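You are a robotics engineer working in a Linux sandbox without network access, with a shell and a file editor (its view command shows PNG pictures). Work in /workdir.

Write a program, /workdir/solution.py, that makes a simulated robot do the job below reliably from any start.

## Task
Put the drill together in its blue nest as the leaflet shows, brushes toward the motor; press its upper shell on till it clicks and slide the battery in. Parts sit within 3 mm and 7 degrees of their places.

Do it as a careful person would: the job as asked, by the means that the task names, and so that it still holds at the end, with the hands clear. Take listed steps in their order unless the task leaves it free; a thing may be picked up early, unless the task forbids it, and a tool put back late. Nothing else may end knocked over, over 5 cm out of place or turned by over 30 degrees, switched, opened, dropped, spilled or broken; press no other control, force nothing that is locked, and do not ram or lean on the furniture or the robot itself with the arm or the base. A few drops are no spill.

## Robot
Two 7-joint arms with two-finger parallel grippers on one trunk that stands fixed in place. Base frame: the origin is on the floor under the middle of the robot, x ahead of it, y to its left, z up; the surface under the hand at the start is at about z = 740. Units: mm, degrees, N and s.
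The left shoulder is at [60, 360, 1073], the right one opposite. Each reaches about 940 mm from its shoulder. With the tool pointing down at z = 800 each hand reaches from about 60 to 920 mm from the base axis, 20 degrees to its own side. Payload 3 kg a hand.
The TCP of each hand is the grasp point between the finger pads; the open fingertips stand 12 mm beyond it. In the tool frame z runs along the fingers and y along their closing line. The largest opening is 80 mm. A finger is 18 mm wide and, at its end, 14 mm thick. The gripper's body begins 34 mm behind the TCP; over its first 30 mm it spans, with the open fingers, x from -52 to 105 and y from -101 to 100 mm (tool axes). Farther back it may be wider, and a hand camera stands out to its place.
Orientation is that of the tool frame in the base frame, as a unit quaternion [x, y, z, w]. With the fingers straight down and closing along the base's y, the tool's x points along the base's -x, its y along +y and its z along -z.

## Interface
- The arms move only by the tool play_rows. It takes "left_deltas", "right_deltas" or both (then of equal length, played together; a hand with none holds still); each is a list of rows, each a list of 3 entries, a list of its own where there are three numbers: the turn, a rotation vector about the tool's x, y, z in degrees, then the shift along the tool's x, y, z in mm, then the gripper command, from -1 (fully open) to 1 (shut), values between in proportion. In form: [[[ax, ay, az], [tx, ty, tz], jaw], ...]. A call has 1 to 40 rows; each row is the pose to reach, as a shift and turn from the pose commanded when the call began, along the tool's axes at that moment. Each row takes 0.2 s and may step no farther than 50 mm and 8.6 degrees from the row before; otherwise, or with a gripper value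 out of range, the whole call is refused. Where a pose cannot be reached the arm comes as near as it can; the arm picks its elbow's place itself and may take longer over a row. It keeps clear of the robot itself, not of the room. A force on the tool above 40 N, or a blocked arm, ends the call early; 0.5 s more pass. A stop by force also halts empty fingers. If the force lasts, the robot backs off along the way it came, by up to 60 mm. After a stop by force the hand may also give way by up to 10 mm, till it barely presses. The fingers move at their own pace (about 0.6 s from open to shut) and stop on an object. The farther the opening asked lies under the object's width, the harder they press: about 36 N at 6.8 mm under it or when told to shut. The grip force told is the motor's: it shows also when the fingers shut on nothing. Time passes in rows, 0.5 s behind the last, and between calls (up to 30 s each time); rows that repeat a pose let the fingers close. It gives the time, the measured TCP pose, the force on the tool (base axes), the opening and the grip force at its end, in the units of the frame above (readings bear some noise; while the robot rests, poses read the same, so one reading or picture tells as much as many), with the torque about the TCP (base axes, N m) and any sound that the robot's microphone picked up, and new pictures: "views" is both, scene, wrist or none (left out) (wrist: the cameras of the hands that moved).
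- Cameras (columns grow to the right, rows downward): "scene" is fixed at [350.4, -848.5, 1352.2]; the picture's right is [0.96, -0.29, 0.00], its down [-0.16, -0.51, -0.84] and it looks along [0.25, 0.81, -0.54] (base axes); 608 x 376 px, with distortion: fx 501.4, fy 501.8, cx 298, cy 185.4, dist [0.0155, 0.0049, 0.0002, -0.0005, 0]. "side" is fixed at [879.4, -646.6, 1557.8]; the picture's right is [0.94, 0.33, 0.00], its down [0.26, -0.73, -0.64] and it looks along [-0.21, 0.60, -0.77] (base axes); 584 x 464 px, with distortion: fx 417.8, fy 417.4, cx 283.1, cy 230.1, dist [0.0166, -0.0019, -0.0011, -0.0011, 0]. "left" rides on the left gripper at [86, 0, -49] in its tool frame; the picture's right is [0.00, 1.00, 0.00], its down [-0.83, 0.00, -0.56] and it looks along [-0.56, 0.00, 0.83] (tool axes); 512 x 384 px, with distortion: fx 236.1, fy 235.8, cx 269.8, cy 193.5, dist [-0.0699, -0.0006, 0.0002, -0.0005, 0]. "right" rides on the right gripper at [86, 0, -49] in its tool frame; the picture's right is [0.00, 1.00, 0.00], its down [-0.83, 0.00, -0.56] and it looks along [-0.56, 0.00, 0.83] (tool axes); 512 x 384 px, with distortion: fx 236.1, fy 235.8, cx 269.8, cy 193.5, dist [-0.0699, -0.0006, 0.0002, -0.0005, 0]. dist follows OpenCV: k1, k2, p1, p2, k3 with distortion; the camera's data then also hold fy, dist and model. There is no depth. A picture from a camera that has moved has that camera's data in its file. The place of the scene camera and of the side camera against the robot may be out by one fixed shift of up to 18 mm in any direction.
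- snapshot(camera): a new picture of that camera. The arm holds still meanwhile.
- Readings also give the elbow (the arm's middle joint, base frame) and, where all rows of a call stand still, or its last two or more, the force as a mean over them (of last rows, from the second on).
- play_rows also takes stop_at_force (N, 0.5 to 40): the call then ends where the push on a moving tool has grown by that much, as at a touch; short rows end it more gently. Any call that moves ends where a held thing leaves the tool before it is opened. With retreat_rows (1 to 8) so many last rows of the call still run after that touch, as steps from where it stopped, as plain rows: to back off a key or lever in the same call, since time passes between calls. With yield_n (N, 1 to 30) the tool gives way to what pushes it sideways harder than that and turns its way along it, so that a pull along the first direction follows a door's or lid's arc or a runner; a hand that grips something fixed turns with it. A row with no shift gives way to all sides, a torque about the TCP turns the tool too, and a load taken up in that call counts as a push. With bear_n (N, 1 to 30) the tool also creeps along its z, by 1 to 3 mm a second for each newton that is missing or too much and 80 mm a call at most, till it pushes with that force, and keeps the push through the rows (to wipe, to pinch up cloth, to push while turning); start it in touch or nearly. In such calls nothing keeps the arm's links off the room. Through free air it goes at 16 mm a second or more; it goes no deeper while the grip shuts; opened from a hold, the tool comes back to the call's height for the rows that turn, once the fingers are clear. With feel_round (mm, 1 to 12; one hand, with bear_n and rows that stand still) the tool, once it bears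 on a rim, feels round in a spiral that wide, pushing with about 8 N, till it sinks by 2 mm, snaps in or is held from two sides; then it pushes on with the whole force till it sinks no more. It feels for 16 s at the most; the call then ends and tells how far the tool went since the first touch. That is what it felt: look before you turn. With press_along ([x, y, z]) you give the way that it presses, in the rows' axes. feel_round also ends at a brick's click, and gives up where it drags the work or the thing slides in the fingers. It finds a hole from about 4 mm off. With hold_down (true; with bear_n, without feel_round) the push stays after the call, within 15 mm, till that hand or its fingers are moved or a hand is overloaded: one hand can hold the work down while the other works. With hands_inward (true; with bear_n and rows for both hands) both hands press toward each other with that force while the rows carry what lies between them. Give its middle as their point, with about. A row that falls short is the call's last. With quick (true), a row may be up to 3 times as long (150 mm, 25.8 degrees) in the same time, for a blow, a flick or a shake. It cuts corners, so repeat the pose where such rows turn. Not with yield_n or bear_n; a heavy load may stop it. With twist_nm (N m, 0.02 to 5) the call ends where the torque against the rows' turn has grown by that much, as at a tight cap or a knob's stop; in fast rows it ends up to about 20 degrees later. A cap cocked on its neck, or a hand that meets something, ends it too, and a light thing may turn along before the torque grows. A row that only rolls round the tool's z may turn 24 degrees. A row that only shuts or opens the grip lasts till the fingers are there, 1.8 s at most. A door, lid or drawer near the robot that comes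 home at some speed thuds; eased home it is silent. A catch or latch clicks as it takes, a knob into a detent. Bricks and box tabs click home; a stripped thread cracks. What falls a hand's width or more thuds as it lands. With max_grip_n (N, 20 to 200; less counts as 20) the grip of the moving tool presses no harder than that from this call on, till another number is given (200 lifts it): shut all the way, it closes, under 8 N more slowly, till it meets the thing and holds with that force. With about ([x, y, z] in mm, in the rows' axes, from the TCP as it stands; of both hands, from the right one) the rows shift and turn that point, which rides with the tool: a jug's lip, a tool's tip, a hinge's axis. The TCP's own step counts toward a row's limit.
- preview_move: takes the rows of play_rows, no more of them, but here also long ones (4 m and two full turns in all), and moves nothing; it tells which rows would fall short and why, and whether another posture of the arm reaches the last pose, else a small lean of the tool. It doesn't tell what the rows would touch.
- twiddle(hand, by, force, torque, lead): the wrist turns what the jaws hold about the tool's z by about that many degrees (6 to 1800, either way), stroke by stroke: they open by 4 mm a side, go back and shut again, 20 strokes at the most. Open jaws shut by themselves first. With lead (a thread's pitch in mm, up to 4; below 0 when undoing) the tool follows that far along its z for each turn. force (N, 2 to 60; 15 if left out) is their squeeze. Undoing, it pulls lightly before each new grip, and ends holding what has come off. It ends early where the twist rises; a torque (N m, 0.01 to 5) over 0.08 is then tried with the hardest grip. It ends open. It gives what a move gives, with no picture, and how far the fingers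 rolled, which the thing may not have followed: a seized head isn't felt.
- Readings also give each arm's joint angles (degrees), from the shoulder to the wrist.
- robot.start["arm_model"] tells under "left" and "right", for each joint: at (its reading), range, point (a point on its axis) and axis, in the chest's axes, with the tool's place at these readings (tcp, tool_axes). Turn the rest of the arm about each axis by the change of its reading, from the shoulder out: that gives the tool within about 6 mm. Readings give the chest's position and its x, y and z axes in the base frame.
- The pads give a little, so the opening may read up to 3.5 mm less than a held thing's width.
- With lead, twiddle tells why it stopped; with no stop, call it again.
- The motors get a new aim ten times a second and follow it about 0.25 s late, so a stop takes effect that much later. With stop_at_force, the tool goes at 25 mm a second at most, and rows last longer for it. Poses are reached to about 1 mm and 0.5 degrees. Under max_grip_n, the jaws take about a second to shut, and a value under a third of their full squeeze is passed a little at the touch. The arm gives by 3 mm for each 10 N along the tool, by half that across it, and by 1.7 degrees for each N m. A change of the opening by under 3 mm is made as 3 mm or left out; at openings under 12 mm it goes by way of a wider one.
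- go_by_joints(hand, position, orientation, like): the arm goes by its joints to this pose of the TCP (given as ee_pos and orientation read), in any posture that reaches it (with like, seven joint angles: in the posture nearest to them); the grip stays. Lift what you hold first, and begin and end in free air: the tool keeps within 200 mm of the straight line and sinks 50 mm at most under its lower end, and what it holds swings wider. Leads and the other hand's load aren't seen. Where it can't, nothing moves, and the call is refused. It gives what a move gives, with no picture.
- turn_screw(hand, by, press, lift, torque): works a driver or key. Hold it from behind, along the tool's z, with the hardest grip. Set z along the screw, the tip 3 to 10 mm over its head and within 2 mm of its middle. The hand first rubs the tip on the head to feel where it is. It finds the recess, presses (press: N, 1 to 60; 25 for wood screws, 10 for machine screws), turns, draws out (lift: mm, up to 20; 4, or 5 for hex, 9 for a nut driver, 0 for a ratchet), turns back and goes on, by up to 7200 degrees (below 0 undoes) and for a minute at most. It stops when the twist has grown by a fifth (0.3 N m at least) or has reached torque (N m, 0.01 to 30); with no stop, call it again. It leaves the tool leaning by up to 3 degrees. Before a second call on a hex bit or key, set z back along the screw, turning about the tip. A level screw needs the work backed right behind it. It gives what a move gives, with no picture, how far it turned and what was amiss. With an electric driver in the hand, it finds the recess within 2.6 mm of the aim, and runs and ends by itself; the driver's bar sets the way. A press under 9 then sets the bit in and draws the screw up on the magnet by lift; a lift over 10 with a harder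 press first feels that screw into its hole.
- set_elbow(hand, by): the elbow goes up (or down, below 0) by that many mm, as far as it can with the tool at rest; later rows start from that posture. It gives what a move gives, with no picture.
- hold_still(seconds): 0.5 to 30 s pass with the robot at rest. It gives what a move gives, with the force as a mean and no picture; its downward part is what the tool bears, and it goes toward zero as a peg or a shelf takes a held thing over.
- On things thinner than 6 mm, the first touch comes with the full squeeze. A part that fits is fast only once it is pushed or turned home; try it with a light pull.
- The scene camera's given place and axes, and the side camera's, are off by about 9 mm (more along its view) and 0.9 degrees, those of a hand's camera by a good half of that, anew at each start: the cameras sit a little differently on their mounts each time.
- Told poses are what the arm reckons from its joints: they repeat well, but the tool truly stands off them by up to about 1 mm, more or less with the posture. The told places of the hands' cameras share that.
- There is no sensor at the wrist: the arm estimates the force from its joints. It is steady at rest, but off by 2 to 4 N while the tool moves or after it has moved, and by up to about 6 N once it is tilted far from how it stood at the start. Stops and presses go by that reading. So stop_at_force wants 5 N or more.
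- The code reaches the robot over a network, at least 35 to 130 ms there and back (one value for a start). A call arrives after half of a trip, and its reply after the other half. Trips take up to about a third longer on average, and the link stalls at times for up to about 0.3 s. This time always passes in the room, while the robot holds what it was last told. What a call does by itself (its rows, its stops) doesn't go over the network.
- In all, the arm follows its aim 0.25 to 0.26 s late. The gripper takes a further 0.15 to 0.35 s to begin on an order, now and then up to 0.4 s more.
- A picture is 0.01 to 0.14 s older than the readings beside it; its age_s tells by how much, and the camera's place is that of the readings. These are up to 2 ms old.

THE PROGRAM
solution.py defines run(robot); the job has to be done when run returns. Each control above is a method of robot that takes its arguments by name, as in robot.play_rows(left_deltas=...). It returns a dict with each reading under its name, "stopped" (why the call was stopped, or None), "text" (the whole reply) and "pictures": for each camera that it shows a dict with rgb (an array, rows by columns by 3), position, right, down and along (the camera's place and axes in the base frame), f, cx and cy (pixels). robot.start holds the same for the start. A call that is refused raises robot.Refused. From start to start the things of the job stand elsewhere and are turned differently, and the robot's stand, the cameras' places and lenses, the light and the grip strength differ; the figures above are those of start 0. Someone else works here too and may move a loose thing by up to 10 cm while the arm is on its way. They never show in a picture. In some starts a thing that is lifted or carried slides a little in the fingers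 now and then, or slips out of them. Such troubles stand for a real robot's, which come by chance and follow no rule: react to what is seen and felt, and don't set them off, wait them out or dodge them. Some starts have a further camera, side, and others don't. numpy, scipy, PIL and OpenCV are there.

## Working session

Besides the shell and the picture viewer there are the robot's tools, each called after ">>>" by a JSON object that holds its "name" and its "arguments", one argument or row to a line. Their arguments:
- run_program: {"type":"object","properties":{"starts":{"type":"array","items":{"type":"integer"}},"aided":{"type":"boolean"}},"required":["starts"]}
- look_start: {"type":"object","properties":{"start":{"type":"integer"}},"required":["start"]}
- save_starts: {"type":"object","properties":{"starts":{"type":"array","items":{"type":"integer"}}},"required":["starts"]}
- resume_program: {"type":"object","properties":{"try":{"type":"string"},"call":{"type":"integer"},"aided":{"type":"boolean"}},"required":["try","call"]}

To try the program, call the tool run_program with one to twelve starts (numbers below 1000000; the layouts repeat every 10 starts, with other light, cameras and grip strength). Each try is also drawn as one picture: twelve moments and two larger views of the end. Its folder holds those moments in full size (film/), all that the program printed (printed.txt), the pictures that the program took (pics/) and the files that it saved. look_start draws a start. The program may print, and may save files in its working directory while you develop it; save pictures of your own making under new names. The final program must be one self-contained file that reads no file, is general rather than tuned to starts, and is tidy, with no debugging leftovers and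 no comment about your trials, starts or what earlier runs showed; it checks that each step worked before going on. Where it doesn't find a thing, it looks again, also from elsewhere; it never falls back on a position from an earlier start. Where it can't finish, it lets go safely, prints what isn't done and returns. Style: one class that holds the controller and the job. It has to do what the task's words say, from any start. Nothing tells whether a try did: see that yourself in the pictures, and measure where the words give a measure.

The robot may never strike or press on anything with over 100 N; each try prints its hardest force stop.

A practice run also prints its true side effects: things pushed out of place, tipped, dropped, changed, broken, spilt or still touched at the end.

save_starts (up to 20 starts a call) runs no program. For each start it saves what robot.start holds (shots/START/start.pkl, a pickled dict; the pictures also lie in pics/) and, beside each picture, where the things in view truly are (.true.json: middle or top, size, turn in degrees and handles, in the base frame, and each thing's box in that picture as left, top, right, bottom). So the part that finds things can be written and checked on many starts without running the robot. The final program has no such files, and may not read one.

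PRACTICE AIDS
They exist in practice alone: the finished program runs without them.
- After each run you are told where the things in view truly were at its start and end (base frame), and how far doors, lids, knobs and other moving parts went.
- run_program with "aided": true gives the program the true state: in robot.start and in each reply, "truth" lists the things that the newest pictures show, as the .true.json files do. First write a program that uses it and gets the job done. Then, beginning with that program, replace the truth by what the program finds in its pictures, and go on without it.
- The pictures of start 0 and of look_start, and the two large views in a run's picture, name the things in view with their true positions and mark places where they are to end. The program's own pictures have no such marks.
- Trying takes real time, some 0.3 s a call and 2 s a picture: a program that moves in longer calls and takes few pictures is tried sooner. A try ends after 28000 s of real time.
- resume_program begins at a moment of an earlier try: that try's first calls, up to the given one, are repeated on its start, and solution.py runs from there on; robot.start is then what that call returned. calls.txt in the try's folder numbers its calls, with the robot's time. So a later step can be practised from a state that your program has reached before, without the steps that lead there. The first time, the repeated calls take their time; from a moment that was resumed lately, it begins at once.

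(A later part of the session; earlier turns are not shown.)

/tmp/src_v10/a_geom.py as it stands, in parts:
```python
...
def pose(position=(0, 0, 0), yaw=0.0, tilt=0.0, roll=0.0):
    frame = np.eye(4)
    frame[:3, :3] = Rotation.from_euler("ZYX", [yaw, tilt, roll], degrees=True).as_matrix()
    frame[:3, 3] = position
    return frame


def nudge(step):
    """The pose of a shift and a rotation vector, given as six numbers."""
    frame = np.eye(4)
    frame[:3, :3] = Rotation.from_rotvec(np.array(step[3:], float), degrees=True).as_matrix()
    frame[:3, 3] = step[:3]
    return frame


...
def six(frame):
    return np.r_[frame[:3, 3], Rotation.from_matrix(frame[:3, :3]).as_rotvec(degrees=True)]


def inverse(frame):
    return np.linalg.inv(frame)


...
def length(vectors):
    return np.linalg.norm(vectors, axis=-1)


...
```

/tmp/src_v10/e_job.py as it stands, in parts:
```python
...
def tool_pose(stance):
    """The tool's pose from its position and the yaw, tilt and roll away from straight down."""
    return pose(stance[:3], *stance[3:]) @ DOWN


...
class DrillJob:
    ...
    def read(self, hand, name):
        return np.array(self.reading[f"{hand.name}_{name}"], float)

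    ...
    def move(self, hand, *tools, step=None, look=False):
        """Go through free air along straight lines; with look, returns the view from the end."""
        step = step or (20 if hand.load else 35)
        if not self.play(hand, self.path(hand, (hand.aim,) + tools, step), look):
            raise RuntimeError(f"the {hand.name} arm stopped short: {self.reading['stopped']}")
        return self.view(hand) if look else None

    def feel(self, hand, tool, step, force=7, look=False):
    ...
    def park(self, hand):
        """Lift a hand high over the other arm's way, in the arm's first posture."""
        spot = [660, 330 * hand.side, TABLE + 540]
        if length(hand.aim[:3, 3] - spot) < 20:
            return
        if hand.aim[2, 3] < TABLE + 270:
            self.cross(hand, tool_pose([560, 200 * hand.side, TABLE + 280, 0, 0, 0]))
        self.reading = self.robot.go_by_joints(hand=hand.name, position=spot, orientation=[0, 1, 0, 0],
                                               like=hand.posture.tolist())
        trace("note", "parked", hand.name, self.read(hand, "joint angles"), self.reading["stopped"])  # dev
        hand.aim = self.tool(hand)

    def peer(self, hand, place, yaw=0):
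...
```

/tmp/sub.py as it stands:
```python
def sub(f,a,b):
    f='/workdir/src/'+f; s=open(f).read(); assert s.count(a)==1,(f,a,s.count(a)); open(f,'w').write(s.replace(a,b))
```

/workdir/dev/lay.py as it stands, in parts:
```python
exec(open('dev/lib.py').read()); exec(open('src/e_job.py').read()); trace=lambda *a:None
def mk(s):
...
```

```bash
cd /workdir; cp /tmp/final_v10.py solution.py; grep -A22 "PLAN trigger" runs/054_start133/trace.txt | cut -c1-200; echo; grep -h "JUDGE" runs/054_*/trace.txt | cut -c1-600 | tail -4; echo; grep -h -A14 "PLAN trigger" runs/04[56]*/trace.txt | grep "before grip" | cut -c1-100; grep -h "PLAN brush\|recognise brush\|Setback" runs/054_start126/trace.txt | cut -c1-170
```

```text
#320 PLAN trigger switch right cost 7 at [478 -228 778 10 -0 -0] w 26 39   cpu 168 t 722
#321   . r [585.4 -109.7 832.9] miss [2.5 2.5 1.9 -0.0 0.3 0.0] F [2.2 0.3 -0.7] gap 25.8 0.2  
#321   fit shell support 0.00 delta [-0.00 -0.09 -0.27 0.00 0.00 0.12]
#322   . r [539.5 -218.9 832.8] miss [-2.2 -1.8 1.7 0.5 -0.4 0.0] F [2.0 2.2 -0.3] gap 38.8 0.1  
#322   recognise trigger switch [0.73] newest 0.73 shares [1.00]
#323   . r [480.9 -230.0 791.6] miss [-2.4 -2.5 2.6 0.5 -0.4 -0.1] F [1.8 -0.1 -1.1] gap 38.8 0.0  
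#323   recognise trigger switch [0.78] newest 0.83 shares [1.00 1.00]
#324   . r [481.5 -230.5 775.4] miss [-2.9 -3.1 2.3 0.5 -0.4 -0.0] F [1.7 0.8 -1.9] gap 38.8 0.1 {'stop_at_force': 7} 
#324   recognise trigger switch [0.64] newest 0.38 shares [1.00 1.00 1.00]
#324   fit before grip support 0.00 delta [2.88 3.11 -2.40 -0.46 0.38 0.06]
#325   . r [479.3 -227.9 776.5] miss [-3.2 -2.4 2.9 0.5 -0.4 -0.0] F [2.2 0.3 -2.2] gap 38.8 0.0  
#326   . r [477.9 -228.3 778.1] miss [-2.6 -2.6 2.2 0.5 -0.4 -0.0] F [1.8 0.9 -2.7] gap 38.8 0.1  
#327   . r [477.8 -228.3 778.2] miss [-2.5 -2.6 2.1 0.5 -0.4 -0.0] F [1.8 1.0 -2.6] gap 24.8 39.7  
#328   . r [477.8 -228.5 792.6] miss [-2.5 -2.8 2.7 0.5 -0.4 0.1] F [1.0 -0.1 -2.5] gap 24.8 40.3  
#329   . r [644.8 -99.1 832.6] miss [2.5 2.2 1.9 -0.4 0.1 0.3] F [1.2 0.2 -1.7] gap 24.8 39.9  
#329   fit in hand support 0.00 delta [-0.01 0.07 0.22 -0.18 0.01 0.20]
#330   . r [644.9 -99.2 814.1] miss [2.6 2.4 1.9 -0.2 0.2 -0.3] F [1.5 0.3 -2.2] gap 24.8 40.6  
#330   fit in hand support 0.00 delta [0.04 0.01 0.09 0.03 -0.06 0.09]
#330   fit shell support 0.00 delta [-0.05 0.04 0.24 0.00 0.00 0.01]
#331   . r [644.8 -99.3 811.7] miss [2.5 2.5 1.5 -0.2 0.2 -0.3] F [2.3 0.1 -1.9] gap 24.8 39.9  
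#332   . r [643.2 -97.3 811.3] miss [3.0 2.1 1.5 -0.2 0.2 -0.2] F [2.1 0.3 -3.3] gap 24.8 40.3  
#333   . r [641.7 -97.6 810.1] miss [2.5 2.4 2.3 -0.2 0.2 -0.3] F [1.8 0.1 -2.6] gap 24.8 40.0  
#334   . r [641.8 -97.6 810.1] miss [2.5 2.7 1.9 -0.2 0.2 -0.3] F [1.8 0.2 -2.5] gap 24.8 40.0  

JUDGE gear un [-0.9 1.1 0.0] y-0 t0 | motor [-0.0 0.0 0.0] y1 t68 | brush h [-0.9 0.4 -0.1] y-0 t0 | brush h [0.1 0.6 -0.1] y1 t0 | dust fi [0.2 1.0 0.0] y-0 t0 | speed s [-1.0 0.2 0.1] y-0 t0 | work li [-1.0 0.8 0.1] y-0 t0 | reversi [-0.9 0.6 -0.9] y-0 t6 | belt cl [0.5 0.2 0.1] y-0 t5 | trigger [-0.3 0.6 0.0] y-0 t0 | capacit [-1.2 0.7 -0.5] y1 t0 | control [0.1 0.7 0.0] y-0 t0 | termina [-1.1 0.2 -0.4] y-0 t0
JUDGE gear un [-0.9 1.1 0.0] y-0 t0 | motor [-0.0 0.0 0.0] y-0 t68 | brush h [0.1 0.4 -0.1] y-0 t0 | brush h [0.1 0.6 -0.1] y1 t0 | dust fi [0.2 0.0 0.0] y-0 t0 | speed s [0.0 0.2 0.1] y-0 t0 | work li [0.0 0.8 0.1] y-0 t0 | reversi [-0.9 0.6 -0.9] y-0 t7 | belt cl [0.5 0.2 0.1] y-0 t5 | trigger [-0.3 0.6 0.0] y-0 t0 | control [0.1 0.7 0.0] y-0 t0 | termina [0.9 0.2 -0.4] y-0 t0 | upper s [0.0 -0.0 -0.0] y-0 t0
JUDGE gear un [-0.9 0.0 0.0] y-0 t0 | motor [-0.0 0.0 0.0] y-0 t68 | brush h [0.1 -0.6 -0.1] y1 t0 | brush h [0.1 -0.4 -0.1] y1 t0 | dust fi [0.2 0.0 0.0] y-0 t0 | speed s [-1.0 0.2 0.1] y-0 t0 | work li [-1.0 -0.2 0.1] y-0 t0 | reversi [-0.9 0.6 -0.9] y-0 t7 | belt cl [0.5 -0.8 0.1] y-0 t5 | trigger [-0.3 -0.4 0.0] y-0 t0 | control [0.1 -0.3 0.0] y-0 t0 | termina [0.9 -0.8 -0.4] y-0 t0 | battery [-0.6 1.0 -0.1] y-0 t0 | upper s [-0.0 -0.0 -0.0] y-0 t0
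JUDGE gear un [-2.0 -0.1 0.0] y0 t0 | motor [-0.1 0.1 0.0] y0 t68 | brush h [0.0 -0.5 -0.1] y0 t0 | brush h [0.0 -0.3 -0.1] y1 t0 | dust fi [0.1 0.1 0.0] y0 t0 | speed s [-1.1 -0.8 0.1] y0 t0 | work li [-1.0 -0.2 0.1] y0 t0 | reversi [-1.0 -0.5 -0.9] y0 t5 | belt cl [0.6 0.3 0.1] y0 t2 | trigger [-1.4 -0.4 0.0] y0 t0 | control [0.2 -0.3 0.0] y0 t0 | termina [-0.0 -0.7 -0.4] y0 t0 | battery [-0.5 1.1 -0.1] y0 t0 | upper s [0.0 -0.0 -0.0] y0 t0

#311   fit before grip support 0.00 delta [-0.26 -0.38 -0.51 -0.10 -0.06 -0.16]
#334   fit before grip support 0.00 delta [1.06 1.91 -1.62 -0.36 0.18 -0.09]
#356   fit before grip support 0.00 delta [0.74 -1.84 -0.89 0.17 -0.25 -0.25]
#306   fit before grip support 0.00 delta [1.30 2.00 1.92 -0.08 0.23 0.24]
#329   fit before grip support 0.00 delta [0.06 1.04 0.65 -0.22 0.12 -0.19]
#322   fit before grip support 0.00 delta [-0.42 0.09 -0.32 -0.00 0.04 -0.24]
#315   fit before grip support 0.00 delta [1.22 0.75 0.22 0.03 0.06 -0.07]
#306   fit before grip support 0.00 delta [0.39 0.20 -0.11 -0.07 0.10 0.20]
#446   fit before grip support 0.00 delta [-0.56 0.05 0.61 0.02 -0.08 -0.19]
#313   fit before grip support 0.00 delta [-1.91 1.11 1.44 -0.03 -0.16 0.06]
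#353   fit before grip support 0.00 delta [-0.15 1.40 -1.12 -0.16 -0.39 -0.25]
#352   fit before grip support 0.00 delta [-1.38 -1.23 -1.47 0.02 -0.15 -0.25]
#47 PLAN brush holder right cost 1 at [752 -162 764 108 24 -0] w 12 25  to [460 19 764 108 24 0] cpu 97 t 136
#48   recognise brush holder [0.59, 0.3, 0.35, 0.29] newest 0.59 shares [1.00]
#49   recognise brush holder [0.71, 0.4, 0.49, 0.38] newest 0.85 shares [1.00 1.00]
#50   recognise brush holder [0.79, 0.4, 0.56, 0.4] newest 0.93 shares [1.00 1.00 1.00]
#60 PLAN brush holder right cost 1 at [460 19 766 108 0 0] w 12 25   cpu 101 t 167
#62   recognise brush holder [0.74, 0.44, 0.56, 0.5] newest 0.74 shares [1.00]
#63   recognise brush holder [0.83, 0.52, 0.61, 0.57] newest 0.92 shares [1.00 1.00]
#64   recognise brush holder [0.88, 0.55, 0.66, 0.58] newest 0.94 shares [1.00 1.00 1.00]
#83 PLAN brush holder left cost 29 at [923 161 769 -191 44 20] w 12 33  to [459 20 769 -169 44 0] cpu 109 t 215
#84   recognise brush holder [0.48, 0.52, 0.46, 0.69] newest 0.69 shares [1.00]
Setback: the brush holder stands otherwise than it seemed.
#88 PLAN brush holder left cost 21 at [922 161 764 -207 50 8] w 12 30  to [459 20 764 -159 50 0] cpu 113 t 235
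#89   recognise brush holder [0.68, 0.57, 0.51, 0.52] newest 0.68 shares [1.00]
#90   recognise brush holder [0.56, 0.35, 0.44, 0.36] newest 0.45 shares [1.00 1.00]
#91   recognise brush holder [0.53, 0.31, 0.45, 0.32] newest 0.53 shares [1.00 1.00 1.00]
#103 PLAN brush holder right cost 1 at [459 20 766 201 0 0] w 12 25   cpu 115 t 278
#105   recognise brush holder [0.41, 0.28, 0.31, 0.21] newest 0.41 shares [1.00]
#106   recognise brush holder [0.77, 0.45, 0.61, 0.47] newest 0.86 shares [1.00 1.00]
#107   recognise brush holder [0.8, 0.5, 0.69, 0.54] newest 0.93 shares [1.00 1.00 1.00]
```

```bash
cd /workdir; awk '/^#2[0-9][0-9] |^#3[0-2][0-9] |Setback/' runs/054_start133/trace.txt | grep -v "fit \|recognise\|TILT" | cut -c1-175 | sed -n 20,150p
```

```text
#217   . r [428.4 -58.6 767.0] miss [-0.3 0.1 -0.3 0.1 -0.1 -0.2] F [1.4 0.6 -0.1] gap 35.7 39.7  
#218   . r [428.0 -59.3 781.6] miss [-0.8 0.7 0.1 0.1 -0.2 -0.2] F [0.2 1.4 -3.2] gap 35.7 40.3  
#219   . r [697.9 -93.2 832.0] miss [-0.6 0.6 0.6 0.2 -0.0 -0.0] F [1.8 0.5 -2.1] gap 35.7 40.1  
#220   . r [698.3 -93.6 804.4] miss [-0.2 0.3 0.5 -0.0 0.0 -0.0] F [0.9 0.5 -2.8] gap 35.7 40.5  
#221   . r [698.3 -93.7 801.3] miss [-0.1 0.4 0.8 -0.0 0.0 -0.0] F [1.3 -0.1 -3.2] gap 35.7 40.2  
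#221 note over [-0.05 -0.38 18.64 -0.00 -0.00 0.04]
#222   . r [698.3 -93.9 782.8] miss [0.1 0.4 0.6 -0.0 0.0 -0.0] F [-0.4 0.8 -3.0] gap 35.7 39.8 {'stop_at_force': 9} 
#222 note down motor [0.15 -0.38 0.14 -0.00 -0.00 0.04]
#223   . r [698.3 -93.8 782.5] miss [0.0 0.4 0.3 0.2 -0.0 -0.0] F [-0.3 0.7 -2.3] gap 35.7 40.6  
#224   . r [698.3 -93.8 782.5] miss [0.0 0.4 0.3 0.2 -0.0 -0.0] F [-0.1 0.5 -1.1] gap 48.6 0.0  
#225   . r [698.7 -94.1 810.8] miss [0.3 -0.0 0.0 0.2 -0.0 -0.0] F [1.4 0.4 0.3] gap 48.6 0.0  
#226   . r [698.5 -33.9 835.6] miss [0.1 0.2 0.1 -0.0 0.0 -0.0] F [1.5 0.3 -1.4] gap 48.6 0.1  
#227   . r [559.4 -200.6 1019.7] miss [0.6 -0.6 0.3 0.1 -0.0 0.0] F [3.5 2.6 -1.9] gap 48.6 0.0  
#228 note parked right [2.30 10.60 0.50 73.80 0.10 95.80 3.10] None
#229 PLAN gear unit left cost 8 at [800 247 763 -132 0 0] w 40 53   cpu 150 t 544
#230   . l [699.9 -57.1 832.4] miss [0.7 1.3 0.2 -0.0 -0.0 -0.0] F [-1.4 -0.5 0.5] gap 28.1 0.0  
#231   . l [760.0 203.7 832.3] miss [1.5 -0.2 0.3 -0.1 0.3 0.1] F [1.2 -0.3 0.4] gap 53.0 0.1  
#232   . l [799.9 248.2 802.7] miss [1.2 -0.2 0.6 0.1 0.0 -0.2] F [0.7 1.1 -0.6] gap 53.0 0.0  
#233   . l [800.0 248.2 762.5] miss [1.2 -0.3 1.1 0.2 0.2 -0.2] F [0.0 -0.8 1.6] gap 53.0 0.0 {'stop_at_force': 7} 
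#234   . l [799.7 247.5 763.7] miss [1.2 -0.2 0.8 0.2 0.2 -0.2] F [0.8 0.1 0.5] gap 53.0 0.1  
#235   . l [799.6 247.4 763.8] miss [1.1 -0.2 0.7 0.2 0.2 -0.2] F [0.5 0.3 0.7] gap 40.8 40.6  
#236   . l [799.7 247.9 778.7] miss [1.5 -0.5 0.8 0.2 0.2 -0.2] F [0.0 -0.5 -4.7] gap 40.8 40.5  
#237   . l [700.3 1.5 831.8] miss [0.6 0.8 0.8 0.0 0.3 0.4] F [1.1 -0.3 -3.8] gap 40.8 39.8  
#238   . l [700.3 1.6 800.1] miss [0.7 0.8 1.1 0.0 0.3 -0.1] F [0.1 -0.3 -2.4] gap 40.8 39.6  
#239   . l [700.2 1.9 797.1] miss [1.0 0.8 1.2 0.2 0.3 -0.1] F [-0.3 -0.2 -3.0] gap 40.8 39.8  
#240   . l [699.7 1.0 796.8] miss [0.9 0.8 1.1 0.0 0.3 -0.1] F [0.5 1.4 -3.7] gap 40.8 39.8  
#240 note over [-0.26 0.29 24.18 -0.00 0.32 0.09]
#241   . l [700.3 1.6 773.4] miss [1.5 1.4 -1.2 0.0 0.2 -0.0] F [-0.6 0.6 2.0] gap 40.8 40.2 {'stop_at_force': 9} 
#241 note down gear unit [-0.80 0.87 0.81 -0.00 0.16 0.01]
#242   . l [700.3 1.6 773.4] miss [1.5 1.4 -0.0 0.0 0.0 -0.0] F [0.8 -1.5 0.3] gap 40.8 40.1  
#243   . l [700.1 1.7 773.4] miss [1.6 1.2 -0.0 -0.0 -0.0 -0.1] F [0.1 -0.1 1.0] gap 52.9 0.1  
#244   . l [699.9 1.3 800.3] miss [1.2 1.0 1.1 -0.0 -0.0 -0.1] F [0.5 -1.1 -0.4] gap 52.9 0.0  
#245   . l [699.7 -58.6 834.9] miss [1.3 0.9 0.6 0.1 0.1 -0.1] F [0.7 -1.4 0.9] gap 52.9 0.2  
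#246 PLAN terminal block left cost 5 at [804 55 769 -139 35 -0] w 26 39  to [440 -40 768 -139 35 0] cpu 154 t 580
#247   . l [759.1 17.4 833.7] miss [0.5 -0.6 1.6 0.1 -0.1 0.1] F [0.4 -1.1 -1.6] gap 38.8 0.1  
#248   . l [803.9 56.3 791.6] miss [0.5 -0.9 1.6 -0.1 -0.1 0.1] F [0.7 -1.8 -2.0] gap 38.8 0.0  
#249   . l [804.3 56.1 767.4] miss [0.6 -0.5 1.5 0.0 -0.1 0.2] F [1.8 -0.6 -1.8] gap 38.8 0.0 {'stop_at_force': 7} 
#250   . l [803.8 55.1 768.3] miss [0.7 -0.4 1.3 0.0 -0.1 0.2] F [2.4 -0.6 -0.5] gap 38.8 0.0  
#251   . l [803.8 55.1 768.3] miss [0.7 -0.4 1.3 0.0 -0.1 0.2] F [2.3 -0.6 -0.7] gap 25.2 39.5  
#252   . l [804.0 55.0 783.1] miss [0.7 -0.2 1.5 0.0 -0.1 0.2] F [0.1 -0.8 -1.7] gap 25.2 40.1  
#253   . l [441.2 -39.0 834.1] miss [0.6 0.0 1.2 0.1 -0.0 -0.3] F [0.4 -2.6 -3.0] gap 25.2 39.9  
#254   . l [441.3 -38.9 777.0] miss [0.5 0.0 1.6 -0.1 -0.0 0.2] F [1.6 -1.6 -1.6] gap 25.2 39.7 {'stop_at_force': 7} 
#255   . l [441.2 -38.8 768.2] miss [2.9 -0.1 -1.8 -0.1 -0.0 0.2] F [-0.4 -2.2 -2.1] gap 25.2 39.9 {'stop_at_force': 6} stopped in row 10 (left hand): touch
#256   . l [441.3 -38.8 768.2] miss [0.1 0.1 0.0 0.0 0.0 -0.0] F [-0.4 -2.0 -2.1] gap 25.2 40.1  
#257   . l [441.3 -38.8 768.2] miss [0.1 0.1 0.0 0.0 0.0 -0.0] F [-0.5 -2.1 -2.2] gap 32.1 0.0  
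#258   . l [441.2 -38.8 795.6] miss [-0.3 0.0 0.5 0.0 -0.0 -0.0] F [0.2 -0.5 -2.8] gap 32.1 0.1  
#259   . l [558.8 200.4 1019.9] miss [1.2 0.4 0.1 0.0 -0.3 -0.2] F [-0.5 -2.4 0.4] gap 32.1 0.0  
#260 note parked left [6.70 10.40 -4.40 74.40 0.60 95.10 2.30] None
#261 PLAN terminal block right cost 0 at [440 -40 770 131 0 0] w 9 22   cpu 157 t 617
#262   . r [583.4 -50.1 832.4] miss [2.1 -2.2 2.3 0.3 0.5 0.1] F [1.8 1.7 -0.9] gap 48.6 0.1  
#263   . r [403.4 3.3 831.1] miss [3.3 -0.4 3.4 0.4 0.6 -0.2] F [2.1 2.3 -0.6] gap 21.8 0.1  
#264   . r [444.2 -40.2 788.2] miss [3.9 -1.1 3.8 0.2 0.5 -0.1] F [0.6 0.5 0.3] gap 21.8 0.1  
#265   . r [443.8 -40.1 767.4] miss [3.5 -0.6 3.0 0.1 0.5 0.1] F [0.7 0.9 -0.6] gap 21.8 0.1 {'stop_at_force': 7} 
#266   . r [442.2 -38.2 769.3] miss [3.5 -1.2 3.3 0.1 0.5 0.1] F [0.7 0.7 -1.0] gap 21.8 0.0  
#267   . r [441.0 -38.0 770.0] miss [3.3 -1.0 3.4 0.1 0.5 0.1] F [0.8 0.5 -1.2] gap 21.8 0.1  
#268   . r [440.9 -38.0 770.0] miss [3.2 -0.9 3.4 0.1 0.5 0.1] F [0.8 0.6 -1.1] gap 8.2 40.1  
#269   . r [441.5 -38.0 784.5] miss [3.6 -1.4 3.9 0.1 0.5 0.1] F [2.5 1.3 -1.2] gap 8.2 39.8  
#270   . r [593.1 -107.8 832.2] miss [1.9 -1.8 2.3 0.5 0.2 -0.3] F [2.6 1.9 -0.8] gap 8.2 40.5  
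#271   . r [593.8 -108.3 805.9] miss [2.6 -2.4 1.5 0.5 0.2 -0.4] F [1.4 1.5 -1.4] gap 8.2 40.3  
#272   . r [593.6 -108.3 802.4] miss [2.4 -2.2 2.1 0.5 0.2 -0.2] F [1.1 1.2 -1.9] gap 8.2 40.0  
#273   . r [592.5 -106.8 802.3] miss [2.5 -3.0 1.8 0.5 0.2 -0.2] F [1.0 1.9 -2.0] gap 8.2 40.4  
#274   . r [590.8 -106.2 802.0] miss [2.2 -2.5 1.7 0.5 0.2 -0.2] F [1.4 1.4 -1.6] gap 8.2 40.0  
#274 note over [-0.03 0.01 18.07 0.47 -0.20 0.23]
#275   . r [590.9 -106.0 784.1] miss [2.1 -2.7 0.1 0.5 0.3 -0.3] F [-0.2 1.1 2.6] gap 8.2 39.8 {'stop_at_force': 9} 
#275 note down terminal block [-0.16 0.18 0.17 0.54 -0.29 0.31]
#276   . r [591.0 -105.9 784.1] miss [2.0 -2.8 0.0 0.5 0.3 -0.3] F [0.0 1.3 2.4] gap 8.2 40.1  
#277   . r [591.1 -105.8 782.2] miss [1.9 -2.9 1.9 0.5 0.3 -0.3] F [0.7 0.6 -1.3] gap 22.1 0.0  
#278   . r [590.3 -105.9 809.8] miss [1.9 -2.1 2.3 0.5 0.3 -0.3] F [1.4 2.4 -0.6] gap 22.1 0.0  
#279   . r [579.9 -47.4 831.9] miss [2.4 -2.0 2.7 0.5 0.3 -0.3] F [0.2 0.7 0.0] gap 22.1 0.0  
#280 PLAN control board right cost 0 at [585 -311 771 28 -0 -0] w 26 39   cpu 161 t 652
#281   . r [668.6 -94.7 832.6] miss [-2.3 -2.1 2.0 0.2 -0.2 -0.1] F [-0.2 1.3 -1.4] gap 22.1 0.1  
#282   . r [640.5 -285.1 833.8] miss [-1.2 -3.1 1.0 0.6 -0.2 -0.1] F [0.4 1.1 -0.1] gap 39.1 0.1  
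#283   . r [587.2 -312.6 792.8] miss [-1.5 -2.7 1.7 0.3 -0.3 0.1] F [1.4 0.3 0.0] gap 39.1 0.1  
#284   . r [588.0 -312.7 770.0] miss [-2.1 -3.1 1.1 0.3 -0.3 0.3] F [1.8 0.3 -0.6] gap 39.1 0.1 {'stop_at_force': 7} 
#285   . r [585.5 -311.3 770.7] miss [-2.1 -2.9 1.3 0.4 -0.2 0.3] F [1.2 0.5 -1.2] gap 39.1 0.1  
#286   . r [585.5 -311.2 770.9] miss [-2.1 -2.9 1.1 0.3 -0.3 -0.1] F [1.4 0.6 -0.7] gap 25.2 40.1  
#287   . r [585.2 -311.2 786.0] miss [-1.9 -2.7 1.0 0.3 -0.2 -0.1] F [0.9 0.5 -0.6] gap 25.2 39.8  
#288   . r [609.8 -105.0 832.8] miss [-1.9 -2.1 2.0 0.1 -0.3 -0.4] F [0.8 1.5 -0.7] gap 25.2 40.1  
#289   . r [610.6 -105.0 806.2] miss [-2.7 -2.2 2.1 0.1 -0.3 0.1] F [2.1 1.1 -0.8] gap 25.2 39.8  
#290   . r [610.4 -105.3 803.3] miss [-2.5 -2.4 2.2 0.1 -0.3 0.1] F [1.8 0.6 -0.3] gap 25.2 40.0  
#291   . r [608.0 -104.2 802.9] miss [-2.2 -2.7 2.2 0.1 -0.3 0.1] F [2.0 0.8 -1.0] gap 25.2 39.9  
#292   . r [607.7 -102.6 803.1] miss [-2.5 -1.8 1.6 0.3 -0.3 0.1] F [2.0 1.0 -1.1] gap 25.2 40.3  
#293   . r [607.1 -103.8 802.0] miss [-2.0 -2.5 2.3 0.1 -0.2 0.1] F [2.3 0.8 -0.8] gap 25.2 40.7  
#294   . r [607.7 -102.8 801.9] miss [-2.5 -1.9 2.0 0.1 -0.3 0.1] F [2.7 0.7 -0.3] gap 25.2 40.2  
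#295   . r [607.2 -103.6 801.9] miss [-2.2 -2.3 1.6 0.1 -0.3 0.1] F [2.6 0.9 -0.5] gap 25.2 40.4  
#295 note over [0.29 -0.20 17.40 0.33 -0.14 -0.07]
#296   . r [607.8 -103.7 785.1] miss [-2.7 -2.5 -0.5 0.1 -0.3 0.1] F [1.3 0.9 3.3] gap 25.2 40.0 {'stop_at_force': 9} 
#296 note down control board [0.49 0.37 0.60 0.33 -0.14 -0.07]
#297   . r [607.9 -103.7 785.1] miss [-2.8 -2.6 -0.0 0.1 -0.3 0.1] F [1.6 1.0 3.2] gap 25.2 40.3  
#298   . r [607.9 -103.7 785.1] miss [-2.8 -2.6 -0.0 0.1 -0.3 0.1] F [2.3 1.2 -1.1] gap 39.3 0.0  
#299   . r [607.6 -104.0 810.8] miss [-2.5 -2.8 2.3 0.1 -0.3 0.1] F [1.4 0.8 -2.2] gap 39.3 0.0  
#300   . r [666.3 -93.1 833.5] miss [-2.2 -2.2 1.4 0.1 -0.3 0.1] F [0.6 1.1 -2.3] gap 39.3 0.0  
#301 PLAN capacitor right cost 0 at [590 152 770 93 0 -0] w 13 26   cpu 165 t 688
#302   . r [681.2 -92.5 833.5] miss [-1.8 -2.2 1.4 0.1 -0.2 0.1] F [0.8 2.1 -1.4] gap 39.3 0.0  
#303   . r [589.1 209.8 830.9] miss [1.9 -2.1 3.8 0.2 0.4 0.1] F [0.7 0.4 -0.1] gap 26.2 0.1  
#304   . r [591.4 150.5 789.0] miss [2.3 -2.5 3.0 0.2 0.4 0.1] F [2.1 0.1 -0.1] gap 26.2 0.1  
#305   . r [591.5 151.2 767.7] miss [1.6 -2.6 2.8 0.2 0.4 0.1] F [1.8 1.0 -0.9] gap 26.2 0.1 {'stop_at_force': 7} 
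#306   . r [589.7 152.1 769.6] miss [1.7 -2.7 3.1 0.2 0.4 0.3] F [2.8 0.7 -0.6] gap 26.2 0.1  
#307   . r [588.9 152.6 770.5] miss [1.5 -2.6 3.0 0.2 0.4 0.3] F [2.3 0.7 -0.8] gap 26.2 0.1  
#308   . r [588.9 152.6 770.4] miss [1.5 -2.6 3.1 0.2 0.4 0.3] F [2.2 0.7 -0.8] gap 11.7 39.8  
#309   . r [589.0 152.4 785.3] miss [1.7 -2.7 3.2 0.2 0.4 0.3] F [2.2 1.2 -0.2] gap 11.7 40.3  
#310   . r [622.8 -103.0 833.3] miss [-2.3 -2.3 1.4 0.3 -0.4 -0.2] F [1.8 1.9 0.5] gap 11.7 40.4  
#311   . r [622.9 -102.9 805.8] miss [-2.5 -2.3 2.2 0.3 -0.4 -0.2] F [0.5 -0.3 -0.8] gap 11.7 40.6  
#312   . r [622.9 -102.9 803.0] miss [-2.6 -2.4 2.1 0.3 -0.3 -0.2] F [1.1 -0.2 -1.4] gap 11.7 39.8  
#313   . r [620.5 -101.4 802.7] miss [-2.4 -2.2 2.0 0.4 -0.4 -0.2] F [0.8 0.3 -1.3] gap 11.7 40.5  
#314   . r [619.8 -100.7 801.9] miss [-2.3 -1.9 2.4 0.3 -0.4 -0.2] F [0.6 0.6 -1.5] gap 11.7 39.8  
#314 note over [-0.18 0.11 17.40 0.44 -0.27 0.19]
#315   . r [619.8 -100.9 784.6] miss [-2.2 -2.1 0.8 0.3 -0.3 -0.2] F [0.1 -0.2 0.0] gap 11.7 39.9 {'stop_at_force': 9} 
#315 note down capacitor [0.01 0.02 0.10 0.32 -0.26 0.19]
#316   . r [619.9 -100.8 784.6] miss [-2.3 -2.0 0.0 0.3 -0.3 -0.2] F [-0.7 -0.6 3.7] gap 11.7 39.9  
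#317   . r [619.8 -100.8 784.6] miss [-2.2 -2.0 0.0 0.3 -0.3 -0.2] F [0.0 0.1 -1.2] gap 25.8 0.1  
#318   . r [619.9 -100.4 810.8] miss [-2.4 -1.6 1.8 0.3 -0.4 -0.2] F [1.2 0.3 -1.1] gap 25.8 0.1  
#319   . r [678.6 -90.3 833.1] miss [-2.0 -1.8 1.7 0.4 -0.3 -0.3] F [0.4 0.9 -0.5] gap 25.8 0.1  
#320 PLAN trigger switch right cost 7 at [478 -228 778 10 -0 -0] w 26 39   cpu 168 t 722
#321   . r [585.4 -109.7 832.9] miss [2.5 2.5 1.9 -0.0 0.3 0.0] F [2.2 0.3 -0.7] gap 25.8 0.2  
#322   . r [539.5 -218.9 832.8] miss [-2.2 -1.8 1.7 0.5 -0.4 0.0] F [2.0 2.2 -0.3] gap 38.8 0.1  
#323   . r [480.9 -230.0 791.6] miss [-2.4 -2.5 2.6 0.5 -0.4 -0.1] F [1.8 -0.1 -1.1] gap 38.8 0.0  
#324   . r [481.5 -230.5 775.4] miss [-2.9 -3.1 2.3 0.5 -0.4 -0.0] F [1.7 0.8 -1.9] gap 38.8 0.1 {'stop_at_force': 7} 
#325   . r [479.3 -227.9 776.5] miss [-3.2 -2.4 2.9 0.5 -0.4 -0.0] F [2.2 0.3 -2.2] gap 38.8 0.0  
#326   . r [477.9 -228.3 778.1] miss [-2.6 -2.6 2.2 0.5 -0.4 -0.0] F [1.8 0.9 -2.7] gap 38.8 0.1  
#327   . r [477.8 -228.3 778.2] miss [-2.5 -2.6 2.1 0.5 -0.4 -0.0] F [1.8 1.0 -2.6] gap 24.8 39.7  
#328   . r [477.8 -228.5 792.6] miss [-2.5 -2.8 2.7 0.5 -0.4 0.1] F [1.0 -0.1 -2.5] gap 24.8 40.3  
#329   . r [644.8 -99.1 832.6] miss [2.5 2.2 1.9 -0.4 0.1 0.3] F [1.2 0.2 -1.7] gap 24.8 39.9  
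```

```bash
cd /workdir; export OMP_NUM_THREADS=1 OPENBLAS_NUM_THREADS=1; cat > dev/t62.py <<'E'
import sys,glob,pickle
for f in sorted(glob.glob('/workdir/src/a_*.py')): exec(open(f).read())
np.set_printoptions(suppress=True,precision=2,linewidth=170)
def load(f):
    L=[]; fh=open(f,'rb')
    while True:
        try: e=pickle.load(fh); e[3].pop('pictures',None); L.append(e)
        except EOFError: return L
def tool(r,h): return nudge(np.r_[r[h+'_ee_pos'],Rotation.from_quat(r[h+'_orientation']).as_rotvec(degrees=True)])
out=[]; shown=0
for f in sorted(glob.glob('/workdir/runs/054_*/log.pkl')+glob.glob('/workdir/runs/04[56]_*/log.pkl')):
    L=load(f)
    for i,(n,name,a,r) in enumerate(L):
        if name!='go_by_joints': continue
        h=a['hand']; hyp={'asked':nudge(np.r_[a['position'],0,180,0]),'read':tool(r,h)}
        if not shown: print(r['text'][:900]); shown=1
        last=[e for e in L[i+1:] if e[1] in('play_rows','go_by_joints')]
        k=0; later=None; errs={x:[] for x in('asked','read','later')}
        for e in last:
            if e[1]=='go_by_joints' and e[2]['hand']==h: break
            if e[1]=='go_by_joints' or h+'_deltas' not in e[2]: later=tool(e[3],h) if k==0 else later; continue
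            if k==0: hyp['later']=later if later is not None else hyp['read']
            if e[3]['stopped'] or k>3: break
            row=e[2][h+'_deltas'][-1]; k+=1
            for x in hyp: hyp[x]=hyp[x]@nudge(np.r_[row[1],row[0]]); errs[x].append((tool(e[3],h)-hyp[x])[:3,3])
        if k>2: out.append([length(np.mean(errs[x],0)) for x in errs]+[length(six(inverse(nudge(np.r_[a['position'],0,180,0]))@tool(r,h))[3:])])
out=np.array(out); print(len(out),'asked/read/later/angle  mean',out.mean(0),'max',out.max(0)); print(out[np.argsort(-out[:,1])][:12]); print(out[np.argsort(-out[:,0])][:6])
E
python3 dev/t62.py
```

```text
time: 7.9
left_ee_pos: [659.7, 330.4, 1280.4]
left_orientation: [0.0, 1.0, 0.001, 0.001]
left_ft_force: [-1.1, -1.4, -1.2]
left_torque: [0.17, -0.08, -0.05]
left_finger_gap: 80.0
left_grasp_force: 0.0
left_joint angles: [1.6, 10.3, 1.4, 74.3, -0.4, 95.3, 3.0]
left_elbow: [197.0, 354.1, 1369.0]
right_ee_pos: [574.4, -133.7, 999.3]
right_orientation: [-0.001, 1.0, 0.0, 0.0]
right_ft_force: [-0.5, 0.5, 1.2]
right_torque: [-0.04, -0.08, -0.03]
right_finger_gap: 80.0
right_grasp_force: 0.0
right_joint angles: [19.0, 7.0, 4.8, 120.9, -0.7, 52.2, 24.2]
right_elbow: [170.9, -314.0, 1376.9]
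chest position: [0.1, -0.1, 1073.0]
chest axes: [[1.0, 0.0, 0.0], [0.0, 1.0, 0.0], [0.0, 0.0, 1.0]]
117 asked/read/later/angle  mean [0.63 1.71 1.41 0.25] max [3.1  5.   3.72 0.43]
[[1.73 5.   0.22 0.38]
 [3.1  4.96 3.72 0.36]
 [2.14 4.69 1.13 0.4 ]
 [0.32 4.06 1.83 0.43]
 [0.11 3.65 2.24 0.36]
 [0.19 3.62 0.42 0.34]
 [0.24 3.23 3.45 0.34]
 [0.51 3.17 2.89 0.28]
 [0.19 3.14 3.52 0.38]
 [0.36 3.04 2.61 0.32]
 [0.31 3.01 2.74 0.26]
 [0.28 2.98 1.99 0.36]]
[[3.1  4.96 3.72 0.36]
 [2.2  0.37 0.31 0.34]
 [2.19 0.53 0.56 0.28]
 [2.18 0.93 0.13 0.32]
 [2.17 0.73 0.46 0.28]
 [2.17 1.15 0.26 0.32]]
```

```bash
cd /workdir; cat > /tmp/p11.py <<'E'
exec(open('/tmp/sub.py').read())
f='e_job.py'
sub(f,'''        """Go through free air along straight lines; with look, returns the view from the end."""
''','''        """Go through free air along straight lines; with look, returns the view from the end.

        Rows are relative, so the reckoned aim is drawn toward the measured place, lest the two drift apart.
        """
''')
sub(f,'''            raise RuntimeError(f"the {hand.name} arm stopped short: {self.reading['stopped']}")
''','''            raise RuntimeError(f"the {hand.name} arm stopped short: {self.reading['stopped']}")
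        hand.aim = pose((self.tool(hand) - hand.aim)[:3, 3] / 2) @ hand.aim
''')
sub(f,'''self.reading["stopped"])  # dev
        hand.aim = self.tool(hand)
''','''self.reading["stopped"])  # dev
        hand.aim = self.tool(hand) if self.reading["stopped"] else tool_pose([*spot, 0, 0, 0])
''')
E
python3 /tmp/p11.py && python3 dev/build.py
```

```text
1991 lines
```

>>> {"name": "run_program", "arguments": {
  "starts": [133,126,120,137,134,135],
  "aided": true
}}

```text
start 133: the program ran to its end; ended at 1107 s after 408 calls; force stops 0; side effects: none; picture: runs/055_start133/film.png
truly, at the start (base frame, mm): gear unit with chuck middle [793.0, 241.0, 760.0], turned -132.0 degrees; drill motor middle [785.0, -133.0, 758.0], turned 15.0 degrees; brass brush holder middle [480.0, 196.0, 752.0], turned 159.0 degrees; brass brush holder middle [652.0, 131.0, 752.0], turned 172.0 degrees; dust filter middle [438.0, 167.0, 753.0], turned -87.0 degrees; red speed slide middle [545.0, 139.0, 751.0], turned 122.0 degrees; white work light middle [771.0, 48.0, 751.0], turned 94.0 degrees; yellow reversing lever middle [695.0, 78.0, 751.0], turned 140.0 degrees; belt clip middle [545.0, 213.0, 751.0], turned 51.0 degrees; trigger switch middle [480.0, -241.0, 756.0], turned 100.0 degrees; blue capacitor middle [589.0, 151.0, 755.0], turned 108.0 degrees; green control board middle [582.0, -313.0, 756.0], turned -62.0 degrees; grey terminal block middle [804.0, 56.0, 755.0], turned 131.0 degrees; drill battery middle [480.0, 37.0, 764.0], turned -100.0 degrees; upper drill shell middle [739.0, -328.0, 752.0], turned -8.0 degrees; lower drill shell middle [637.0, -84.0, 758.0], turned -90.0 degrees
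truly, at the end (base frame, mm): gear unit with chuck middle [699.0, -9.0, 770.0], turned -90.0 degrees; drill motor middle [700.0, -106.0, 770.0], turned -90.0 degrees; brass brush holder middle [686.0, -126.0, 770.0], turned -90.0 degrees; brass brush holder middle [714.0, -125.0, 770.0], turned 90.0 degrees; dust filter middle [700.0, -147.0, 770.0], turned -90.0 degrees; red speed slide middle [727.0, -43.0, 770.0], turned -90.0 degrees; white work light middle [672.0, -34.0, 770.0], turned 90.0 degrees; yellow reversing lever middle [658.0, -68.0, 769.0], turned 10.0 degrees; belt clip middle [581.0, -136.0, 770.0], turned -170.0 degrees; trigger switch middle [640.0, -86.0, 770.0], turned -80.0 degrees; blue capacitor middle [618.0, -103.0, 769.0], turned 148.0 degrees; green control board middle [604.0, -105.0, 770.0], turned -80.0 degrees; grey terminal block middle [592.0, -107.0, 769.0], turned 100.0 degrees; drill battery middle [550.0, -115.0, 770.0], turned -80.0 degrees; upper drill shell middle [638.0, -85.0, 782.0], turned -90.0 degrees
Setback: the brush holder stands otherwise than it seemed.
Setback: the capacitor slipped out of the fingers.
Setback: the upper shell slipped out of the fingers.
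Setback: the upper shell is not where it was.
The drill is together.
cpu 280 real 1078 robot 1107 calls 408

start 126: the program ran to its end; ended at 906 s after 381 calls; force stops 0; side effects: none; picture: runs/055_start126/film.png
truly, at the start (base frame, mm): gear unit with chuck middle [768.0, 188.0, 760.0], turned -89.0 degrees; drill motor middle [594.0, 199.0, 758.0], turned 61.0 degrees; brass brush holder middle [752.0, -161.0, 752.0], turned 18.0 degrees; brass brush holder middle [922.0, 159.0, 752.0], turned -159.0 degrees; dust filter middle [667.0, 192.0, 753.0], turned -162.0 degrees; red speed slide middle [458.0, -82.0, 751.0], turned 169.0 degrees; white work light middle [419.0, -42.0, 751.0], turned 56.0 degrees; yellow reversing lever middle [770.0, -88.0, 751.0], turned -140.0 degrees; belt clip middle [535.0, 177.0, 751.0], turned 96.0 degrees; trigger switch middle [413.0, 136.0, 756.0], turned -144.0 degrees; blue capacitor middle [554.0, -221.0, 755.0], turned -149.0 degrees; green control board middle [655.0, 75.0, 756.0], turned 82.0 degrees; grey terminal block middle [641.0, -223.0, 755.0], turned -105.0 degrees; drill battery middle [418.0, -159.0, 764.0], turned 117.0 degrees; upper drill shell middle [595.0, -366.0, 752.0], turned 70.0 degrees; lower drill shell middle [637.0, -84.0, 758.0], turned -90.0 degrees
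truly, at the end (base frame, mm): gear unit with chuck middle [699.0, -7.0, 770.0], turned -89.0 degrees; drill motor middle [699.0, -104.0, 770.0], turned -89.0 degrees; brass brush holder middle [686.0, -124.0, 770.0], turned -89.0 degrees; brass brush holder middle [714.0, -124.0, 770.0], turned 90.0 degrees; dust filter middle [700.0, -145.0, 770.0], turned 90.0 degrees; red speed slide middle [727.0, -42.0, 770.0], turned -91.0 degrees; white work light middle [672.0, -32.0, 770.0], turned 90.0 degrees; yellow reversing lever middle [658.0, -67.0, 769.0], turned 10.0 degrees; belt clip middle [581.0, -135.0, 770.0], turned -170.0 degrees; trigger switch middle [640.0, -85.0, 770.0], turned -80.0 degrees; blue capacitor middle [619.0, -102.0, 769.0], turned 137.0 degrees; green control board middle [604.0, -105.0, 770.0], turned -80.0 degrees; grey terminal block middle [591.0, -106.0, 769.0], turned -80.0 degrees; drill battery middle [550.0, -114.0, 770.0], turned -80.0 degrees; upper drill shell middle [637.0, -83.0, 782.0], turned -90.0 degrees
Setback: the brush holder stands otherwise than it seemed.
Setback: the brush holder stands otherwise than it seemed.
The drill is together.
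cpu 191 real 883 robot 906 calls 381

start 120: the program ran to its end; ended at 1081 s after 417 calls; force stops 0; side effects: none; picture: runs/055_start120/film.png
truly, at the start (base frame, mm): gear unit with chuck middle [822.0, 245.0, 760.0], turned -173.0 degrees; drill motor middle [768.0, 60.0, 758.0], turned -47.0 degrees; brass brush holder middle [658.0, 156.0, 752.0], turned 26.0 degrees; brass brush holder middle [881.0, 162.0, 752.0], turned 150.0 degrees; dust filter middle [786.0, -43.0, 753.0], turned 67.0 degrees; red speed slide middle [469.0, 2.0, 751.0], turned -161.0 degrees; white work light middle [567.0, 199.0, 751.0], turned 72.0 degrees; yellow reversing lever middle [499.0, 132.0, 751.0], turned 116.0 degrees; belt clip middle [710.0, 128.0, 751.0], turned -167.0 degrees; trigger switch middle [502.0, 246.0, 756.0], turned 122.0 degrees; blue capacitor middle [615.0, 105.0, 755.0], turned -46.0 degrees; green control board middle [781.0, -106.0, 756.0], turned 65.0 degrees; grey terminal block middle [629.0, -236.0, 755.0], turned 25.0 degrees; drill battery middle [404.0, -141.0, 764.0], turned -146.0 degrees; upper drill shell middle [702.0, -358.0, 752.0], turned -6.0 degrees; lower drill shell middle [637.0, -84.0, 758.0], turned -90.0 degrees
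truly, at the end (base frame, mm): gear unit with chuck middle [699.0, -8.0, 770.0], turned -90.0 degrees; drill motor middle [700.0, -106.0, 770.0], turned -90.0 degrees; brass brush holder middle [685.0, -126.0, 770.0], turned -90.0 degrees; dust filter middle [700.0, -147.0, 770.0], turned 90.0 degrees; red speed slide middle [727.0, -43.0, 770.0], turned -90.0 degrees; white work light middle [672.0, -34.0, 770.0], turned 90.0 degrees; yellow reversing lever middle [658.0, -68.0, 769.0], turned 10.0 degrees; belt clip middle [580.0, -136.0, 770.0], turned -170.0 degrees; trigger switch middle [640.0, -87.0, 770.0], turned -80.0 degrees; blue capacitor middle [618.0, -103.0, 769.0], turned -114.0 degrees; green control board middle [604.0, -105.0, 770.0], turned -80.0 degrees; grey terminal block middle [592.0, -107.0, 769.0], turned 100.0 degrees; drill battery middle [550.0, -115.0, 770.0], turned -80.0 degrees; upper drill shell middle [638.0, -85.0, 782.0], turned -90.0 degrees
Setback: the brush holder stands otherwise than it seemed.
Setback: the work light stands otherwise than it seemed.
Setback: the control board slipped out of the fingers.
The drill is together.
cpu 237 real 1001 robot 1081 calls 417

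start 137: the program ran to its end; ended at 869 s after 361 calls; force stops 0; side effects: none; picture: runs/055_start137/film.png
truly, at the start (base frame, mm): gear unit with chuck middle [765.0, 269.0, 760.0], turned -80.0 degrees; drill motor middle [799.0, 61.0, 758.0], turned -114.0 degrees; brass brush holder middle [571.0, 312.0, 752.0], turned 81.0 degrees; brass brush holder middle [416.0, 51.0, 752.0], turned 46.0 degrees; dust filter middle [482.0, 196.0, 753.0], turned 17.0 degrees; red speed slide middle [481.0, 87.0, 751.0], turned 60.0 degrees; white work light middle [434.0, 139.0, 751.0], turned 141.0 degrees; yellow reversing lever middle [527.0, 248.0, 751.0], turned 1.0 degrees; belt clip middle [696.0, 353.0, 751.0], turned -119.0 degrees; trigger switch middle [689.0, 254.0, 756.0], turned 165.0 degrees; blue capacitor middle [830.0, 252.0, 755.0], turned 41.0 degrees; green control board middle [434.0, -118.0, 756.0], turned 140.0 degrees; grey terminal block middle [721.0, -125.0, 755.0], turned -3.0 degrees; drill battery middle [555.0, -244.0, 764.0], turned 169.0 degrees; upper drill shell middle [712.0, -265.0, 752.0], turned 21.0 degrees; lower drill shell middle [637.0, 16.0, 758.0], turned -90.0 degrees
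truly, at the end (base frame, mm): gear unit with chuck middle [699.0, 93.0, 770.0], turned -89.0 degrees; drill motor middle [700.0, -6.0, 770.0], turned -90.0 degrees; brass brush holder middle [714.0, -25.0, 770.0], turned 89.0 degrees; brass brush holder middle [686.0, -26.0, 770.0], turned -90.0 degrees; dust filter middle [699.0, -47.0, 770.0], turned -90.0 degrees; red speed slide middle [727.0, 57.0, 770.0], turned -90.0 degrees; white work light middle [672.0, 66.0, 770.0], turned 90.0 degrees; yellow reversing lever middle [659.0, 32.0, 769.0], turned 10.0 degrees; belt clip middle [580.0, -36.0, 770.0], turned -170.0 degrees; trigger switch middle [640.0, 14.0, 770.0], turned -81.0 degrees; blue capacitor middle [619.0, -3.0, 769.0], turned -120.0 degrees; green control board middle [604.0, -5.0, 770.0], turned 100.0 degrees; grey terminal block middle [592.0, -8.0, 769.0], turned -80.0 degrees; drill battery middle [550.0, -15.0, 770.0], turned -80.0 degrees; upper drill shell middle [638.0, 15.0, 782.0], turned -89.0 degrees
The drill is together.
cpu 184 real 871 robot 869 calls 361

start 134: the program ran to its end; ended at 848 s after 353 calls; force stops 0; side effects: none; picture: runs/055_start134/film.png
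truly, at the start (base frame, mm): gear unit with chuck middle [778.0, 175.0, 760.0], turned -89.0 degrees; drill motor middle [765.0, 14.0, 758.0], turned 86.0 degrees; brass brush holder middle [555.0, 18.0, 752.0], turned 4.0 degrees; brass brush holder middle [440.0, 90.0, 752.0], turned 134.0 degrees; dust filter middle [626.0, 127.0, 753.0], turned 6.0 degrees; red speed slide middle [791.0, -82.0, 751.0], turned 178.0 degrees; white work light middle [576.0, 63.0, 751.0], turned -180.0 degrees; yellow reversing lever middle [623.0, 56.0, 751.0], turned -1.0 degrees; belt clip middle [684.0, 197.0, 751.0], turned 74.0 degrees; trigger switch middle [572.0, 193.0, 756.0], turned 85.0 degrees; blue capacitor middle [733.0, 115.0, 755.0], turned 112.0 degrees; green control board middle [852.0, -378.0, 756.0], turned 35.0 degrees; grey terminal block middle [488.0, -370.0, 755.0], turned -63.0 degrees; drill battery middle [469.0, -120.0, 764.0], turned 80.0 degrees; upper drill shell middle [661.0, -374.0, 752.0], turned -109.0 degrees; lower drill shell middle [637.0, -134.0, 758.0], turned -90.0 degrees
truly, at the end (base frame, mm): gear unit with chuck middle [700.0, -57.0, 770.0], turned -90.0 degrees; drill motor middle [699.0, -156.0, 770.0], turned -89.0 degrees; brass brush holder middle [714.0, -175.0, 770.0], turned 90.0 degrees; brass brush holder middle [685.0, -175.0, 770.0], turned -90.0 degrees; dust filter middle [700.0, -197.0, 770.0], turned 90.0 degrees; red speed slide middle [727.0, -94.0, 770.0], turned -90.0 degrees; white work light middle [673.0, -83.0, 770.0], turned 90.0 degrees; yellow reversing lever middle [659.0, -118.0, 769.0], turned 10.0 degrees; belt clip middle [581.0, -185.0, 770.0], turned -170.0 degrees; trigger switch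 middle [640.0, -136.0, 770.0], turned -80.0 degrees; blue capacitor middle [619.0, -152.0, 769.0], turned 45.0 degrees; green control board middle [604.0, -156.0, 770.0], turned -80.0 degrees; grey terminal block middle [592.0, -158.0, 769.0], turned 100.0 degrees; drill battery middle [549.0, -165.0, 770.0], turned -80.0 degrees; upper drill shell middle [638.0, -134.0, 782.0], turned -90.0 degrees
The drill is together.
cpu 188 real 849 robot 848 calls 353

start 135: the program ran to its end; ended at 887 s after 360 calls; force stops 0; side effects: none; picture: runs/055_start135/film.png
truly, at the start (base frame, mm): gear unit with chuck middle [720.0, 275.0, 760.0], turned -168.0 degrees; drill motor middle [760.0, 34.0, 758.0], turned -89.0 degrees; brass brush holder middle [707.0, 179.0, 752.0], turned -102.0 degrees; brass brush holder middle [701.0, 98.0, 752.0], turned -178.0 degrees; dust filter middle [571.0, 213.0, 753.0], turned -161.0 degrees; red speed slide middle [544.0, -202.0, 751.0], turned 93.0 degrees; white work light middle [898.0, 254.0, 751.0], turned 55.0 degrees; yellow reversing lever middle [399.0, 13.0, 751.0], turned 134.0 degrees; belt clip middle [655.0, 147.0, 751.0], turned 70.0 degrees; trigger switch middle [577.0, 84.0, 756.0], turned 96.0 degrees; blue capacitor middle [801.0, -68.0, 755.0], turned 169.0 degrees; green control board middle [784.0, 144.0, 756.0], turned -60.0 degrees; grey terminal block middle [757.0, -164.0, 755.0], turned -157.0 degrees; drill battery middle [390.0, -173.0, 764.0], turned 147.0 degrees; upper drill shell middle [633.0, -373.0, 752.0], turned 0.0 degrees; lower drill shell middle [637.0, -84.0, 758.0], turned -90.0 degrees
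truly, at the end (base frame, mm): gear unit with chuck middle [700.0, -8.0, 770.0], turned -89.0 degrees; drill motor middle [700.0, -105.0, 770.0], turned -90.0 degrees; brass brush holder middle [685.0, -126.0, 770.0], turned -90.0 degrees; brass brush holder middle [714.0, -125.0, 770.0], turned 90.0 degrees; dust filter middle [700.0, -147.0, 770.0], turned 90.0 degrees; red speed slide middle [727.0, -44.0, 770.0], turned -90.0 degrees; white work light middle [672.0, -33.0, 770.0], turned 90.0 degrees; yellow reversing lever middle [658.0, -68.0, 769.0], turned 10.0 degrees; belt clip middle [581.0, -135.0, 770.0], turned -170.0 degrees; trigger switch middle [640.0, -86.0, 770.0], turned -80.0 degrees; blue capacitor middle [619.0, -102.0, 769.0], turned -19.0 degrees; green control board middle [604.0, -105.0, 770.0], turned 99.0 degrees; grey terminal block middle [592.0, -107.0, 769.0], turned -80.0 degrees; drill battery middle [550.0, -114.0, 770.0], turned -80.0 degrees; upper drill shell middle [638.0, -84.0, 782.0], turned -90.0 degrees
Setback: the brush holder stands otherwise than it seemed.
The drill is together.
cpu 195 real 865 robot 887 calls 360
```

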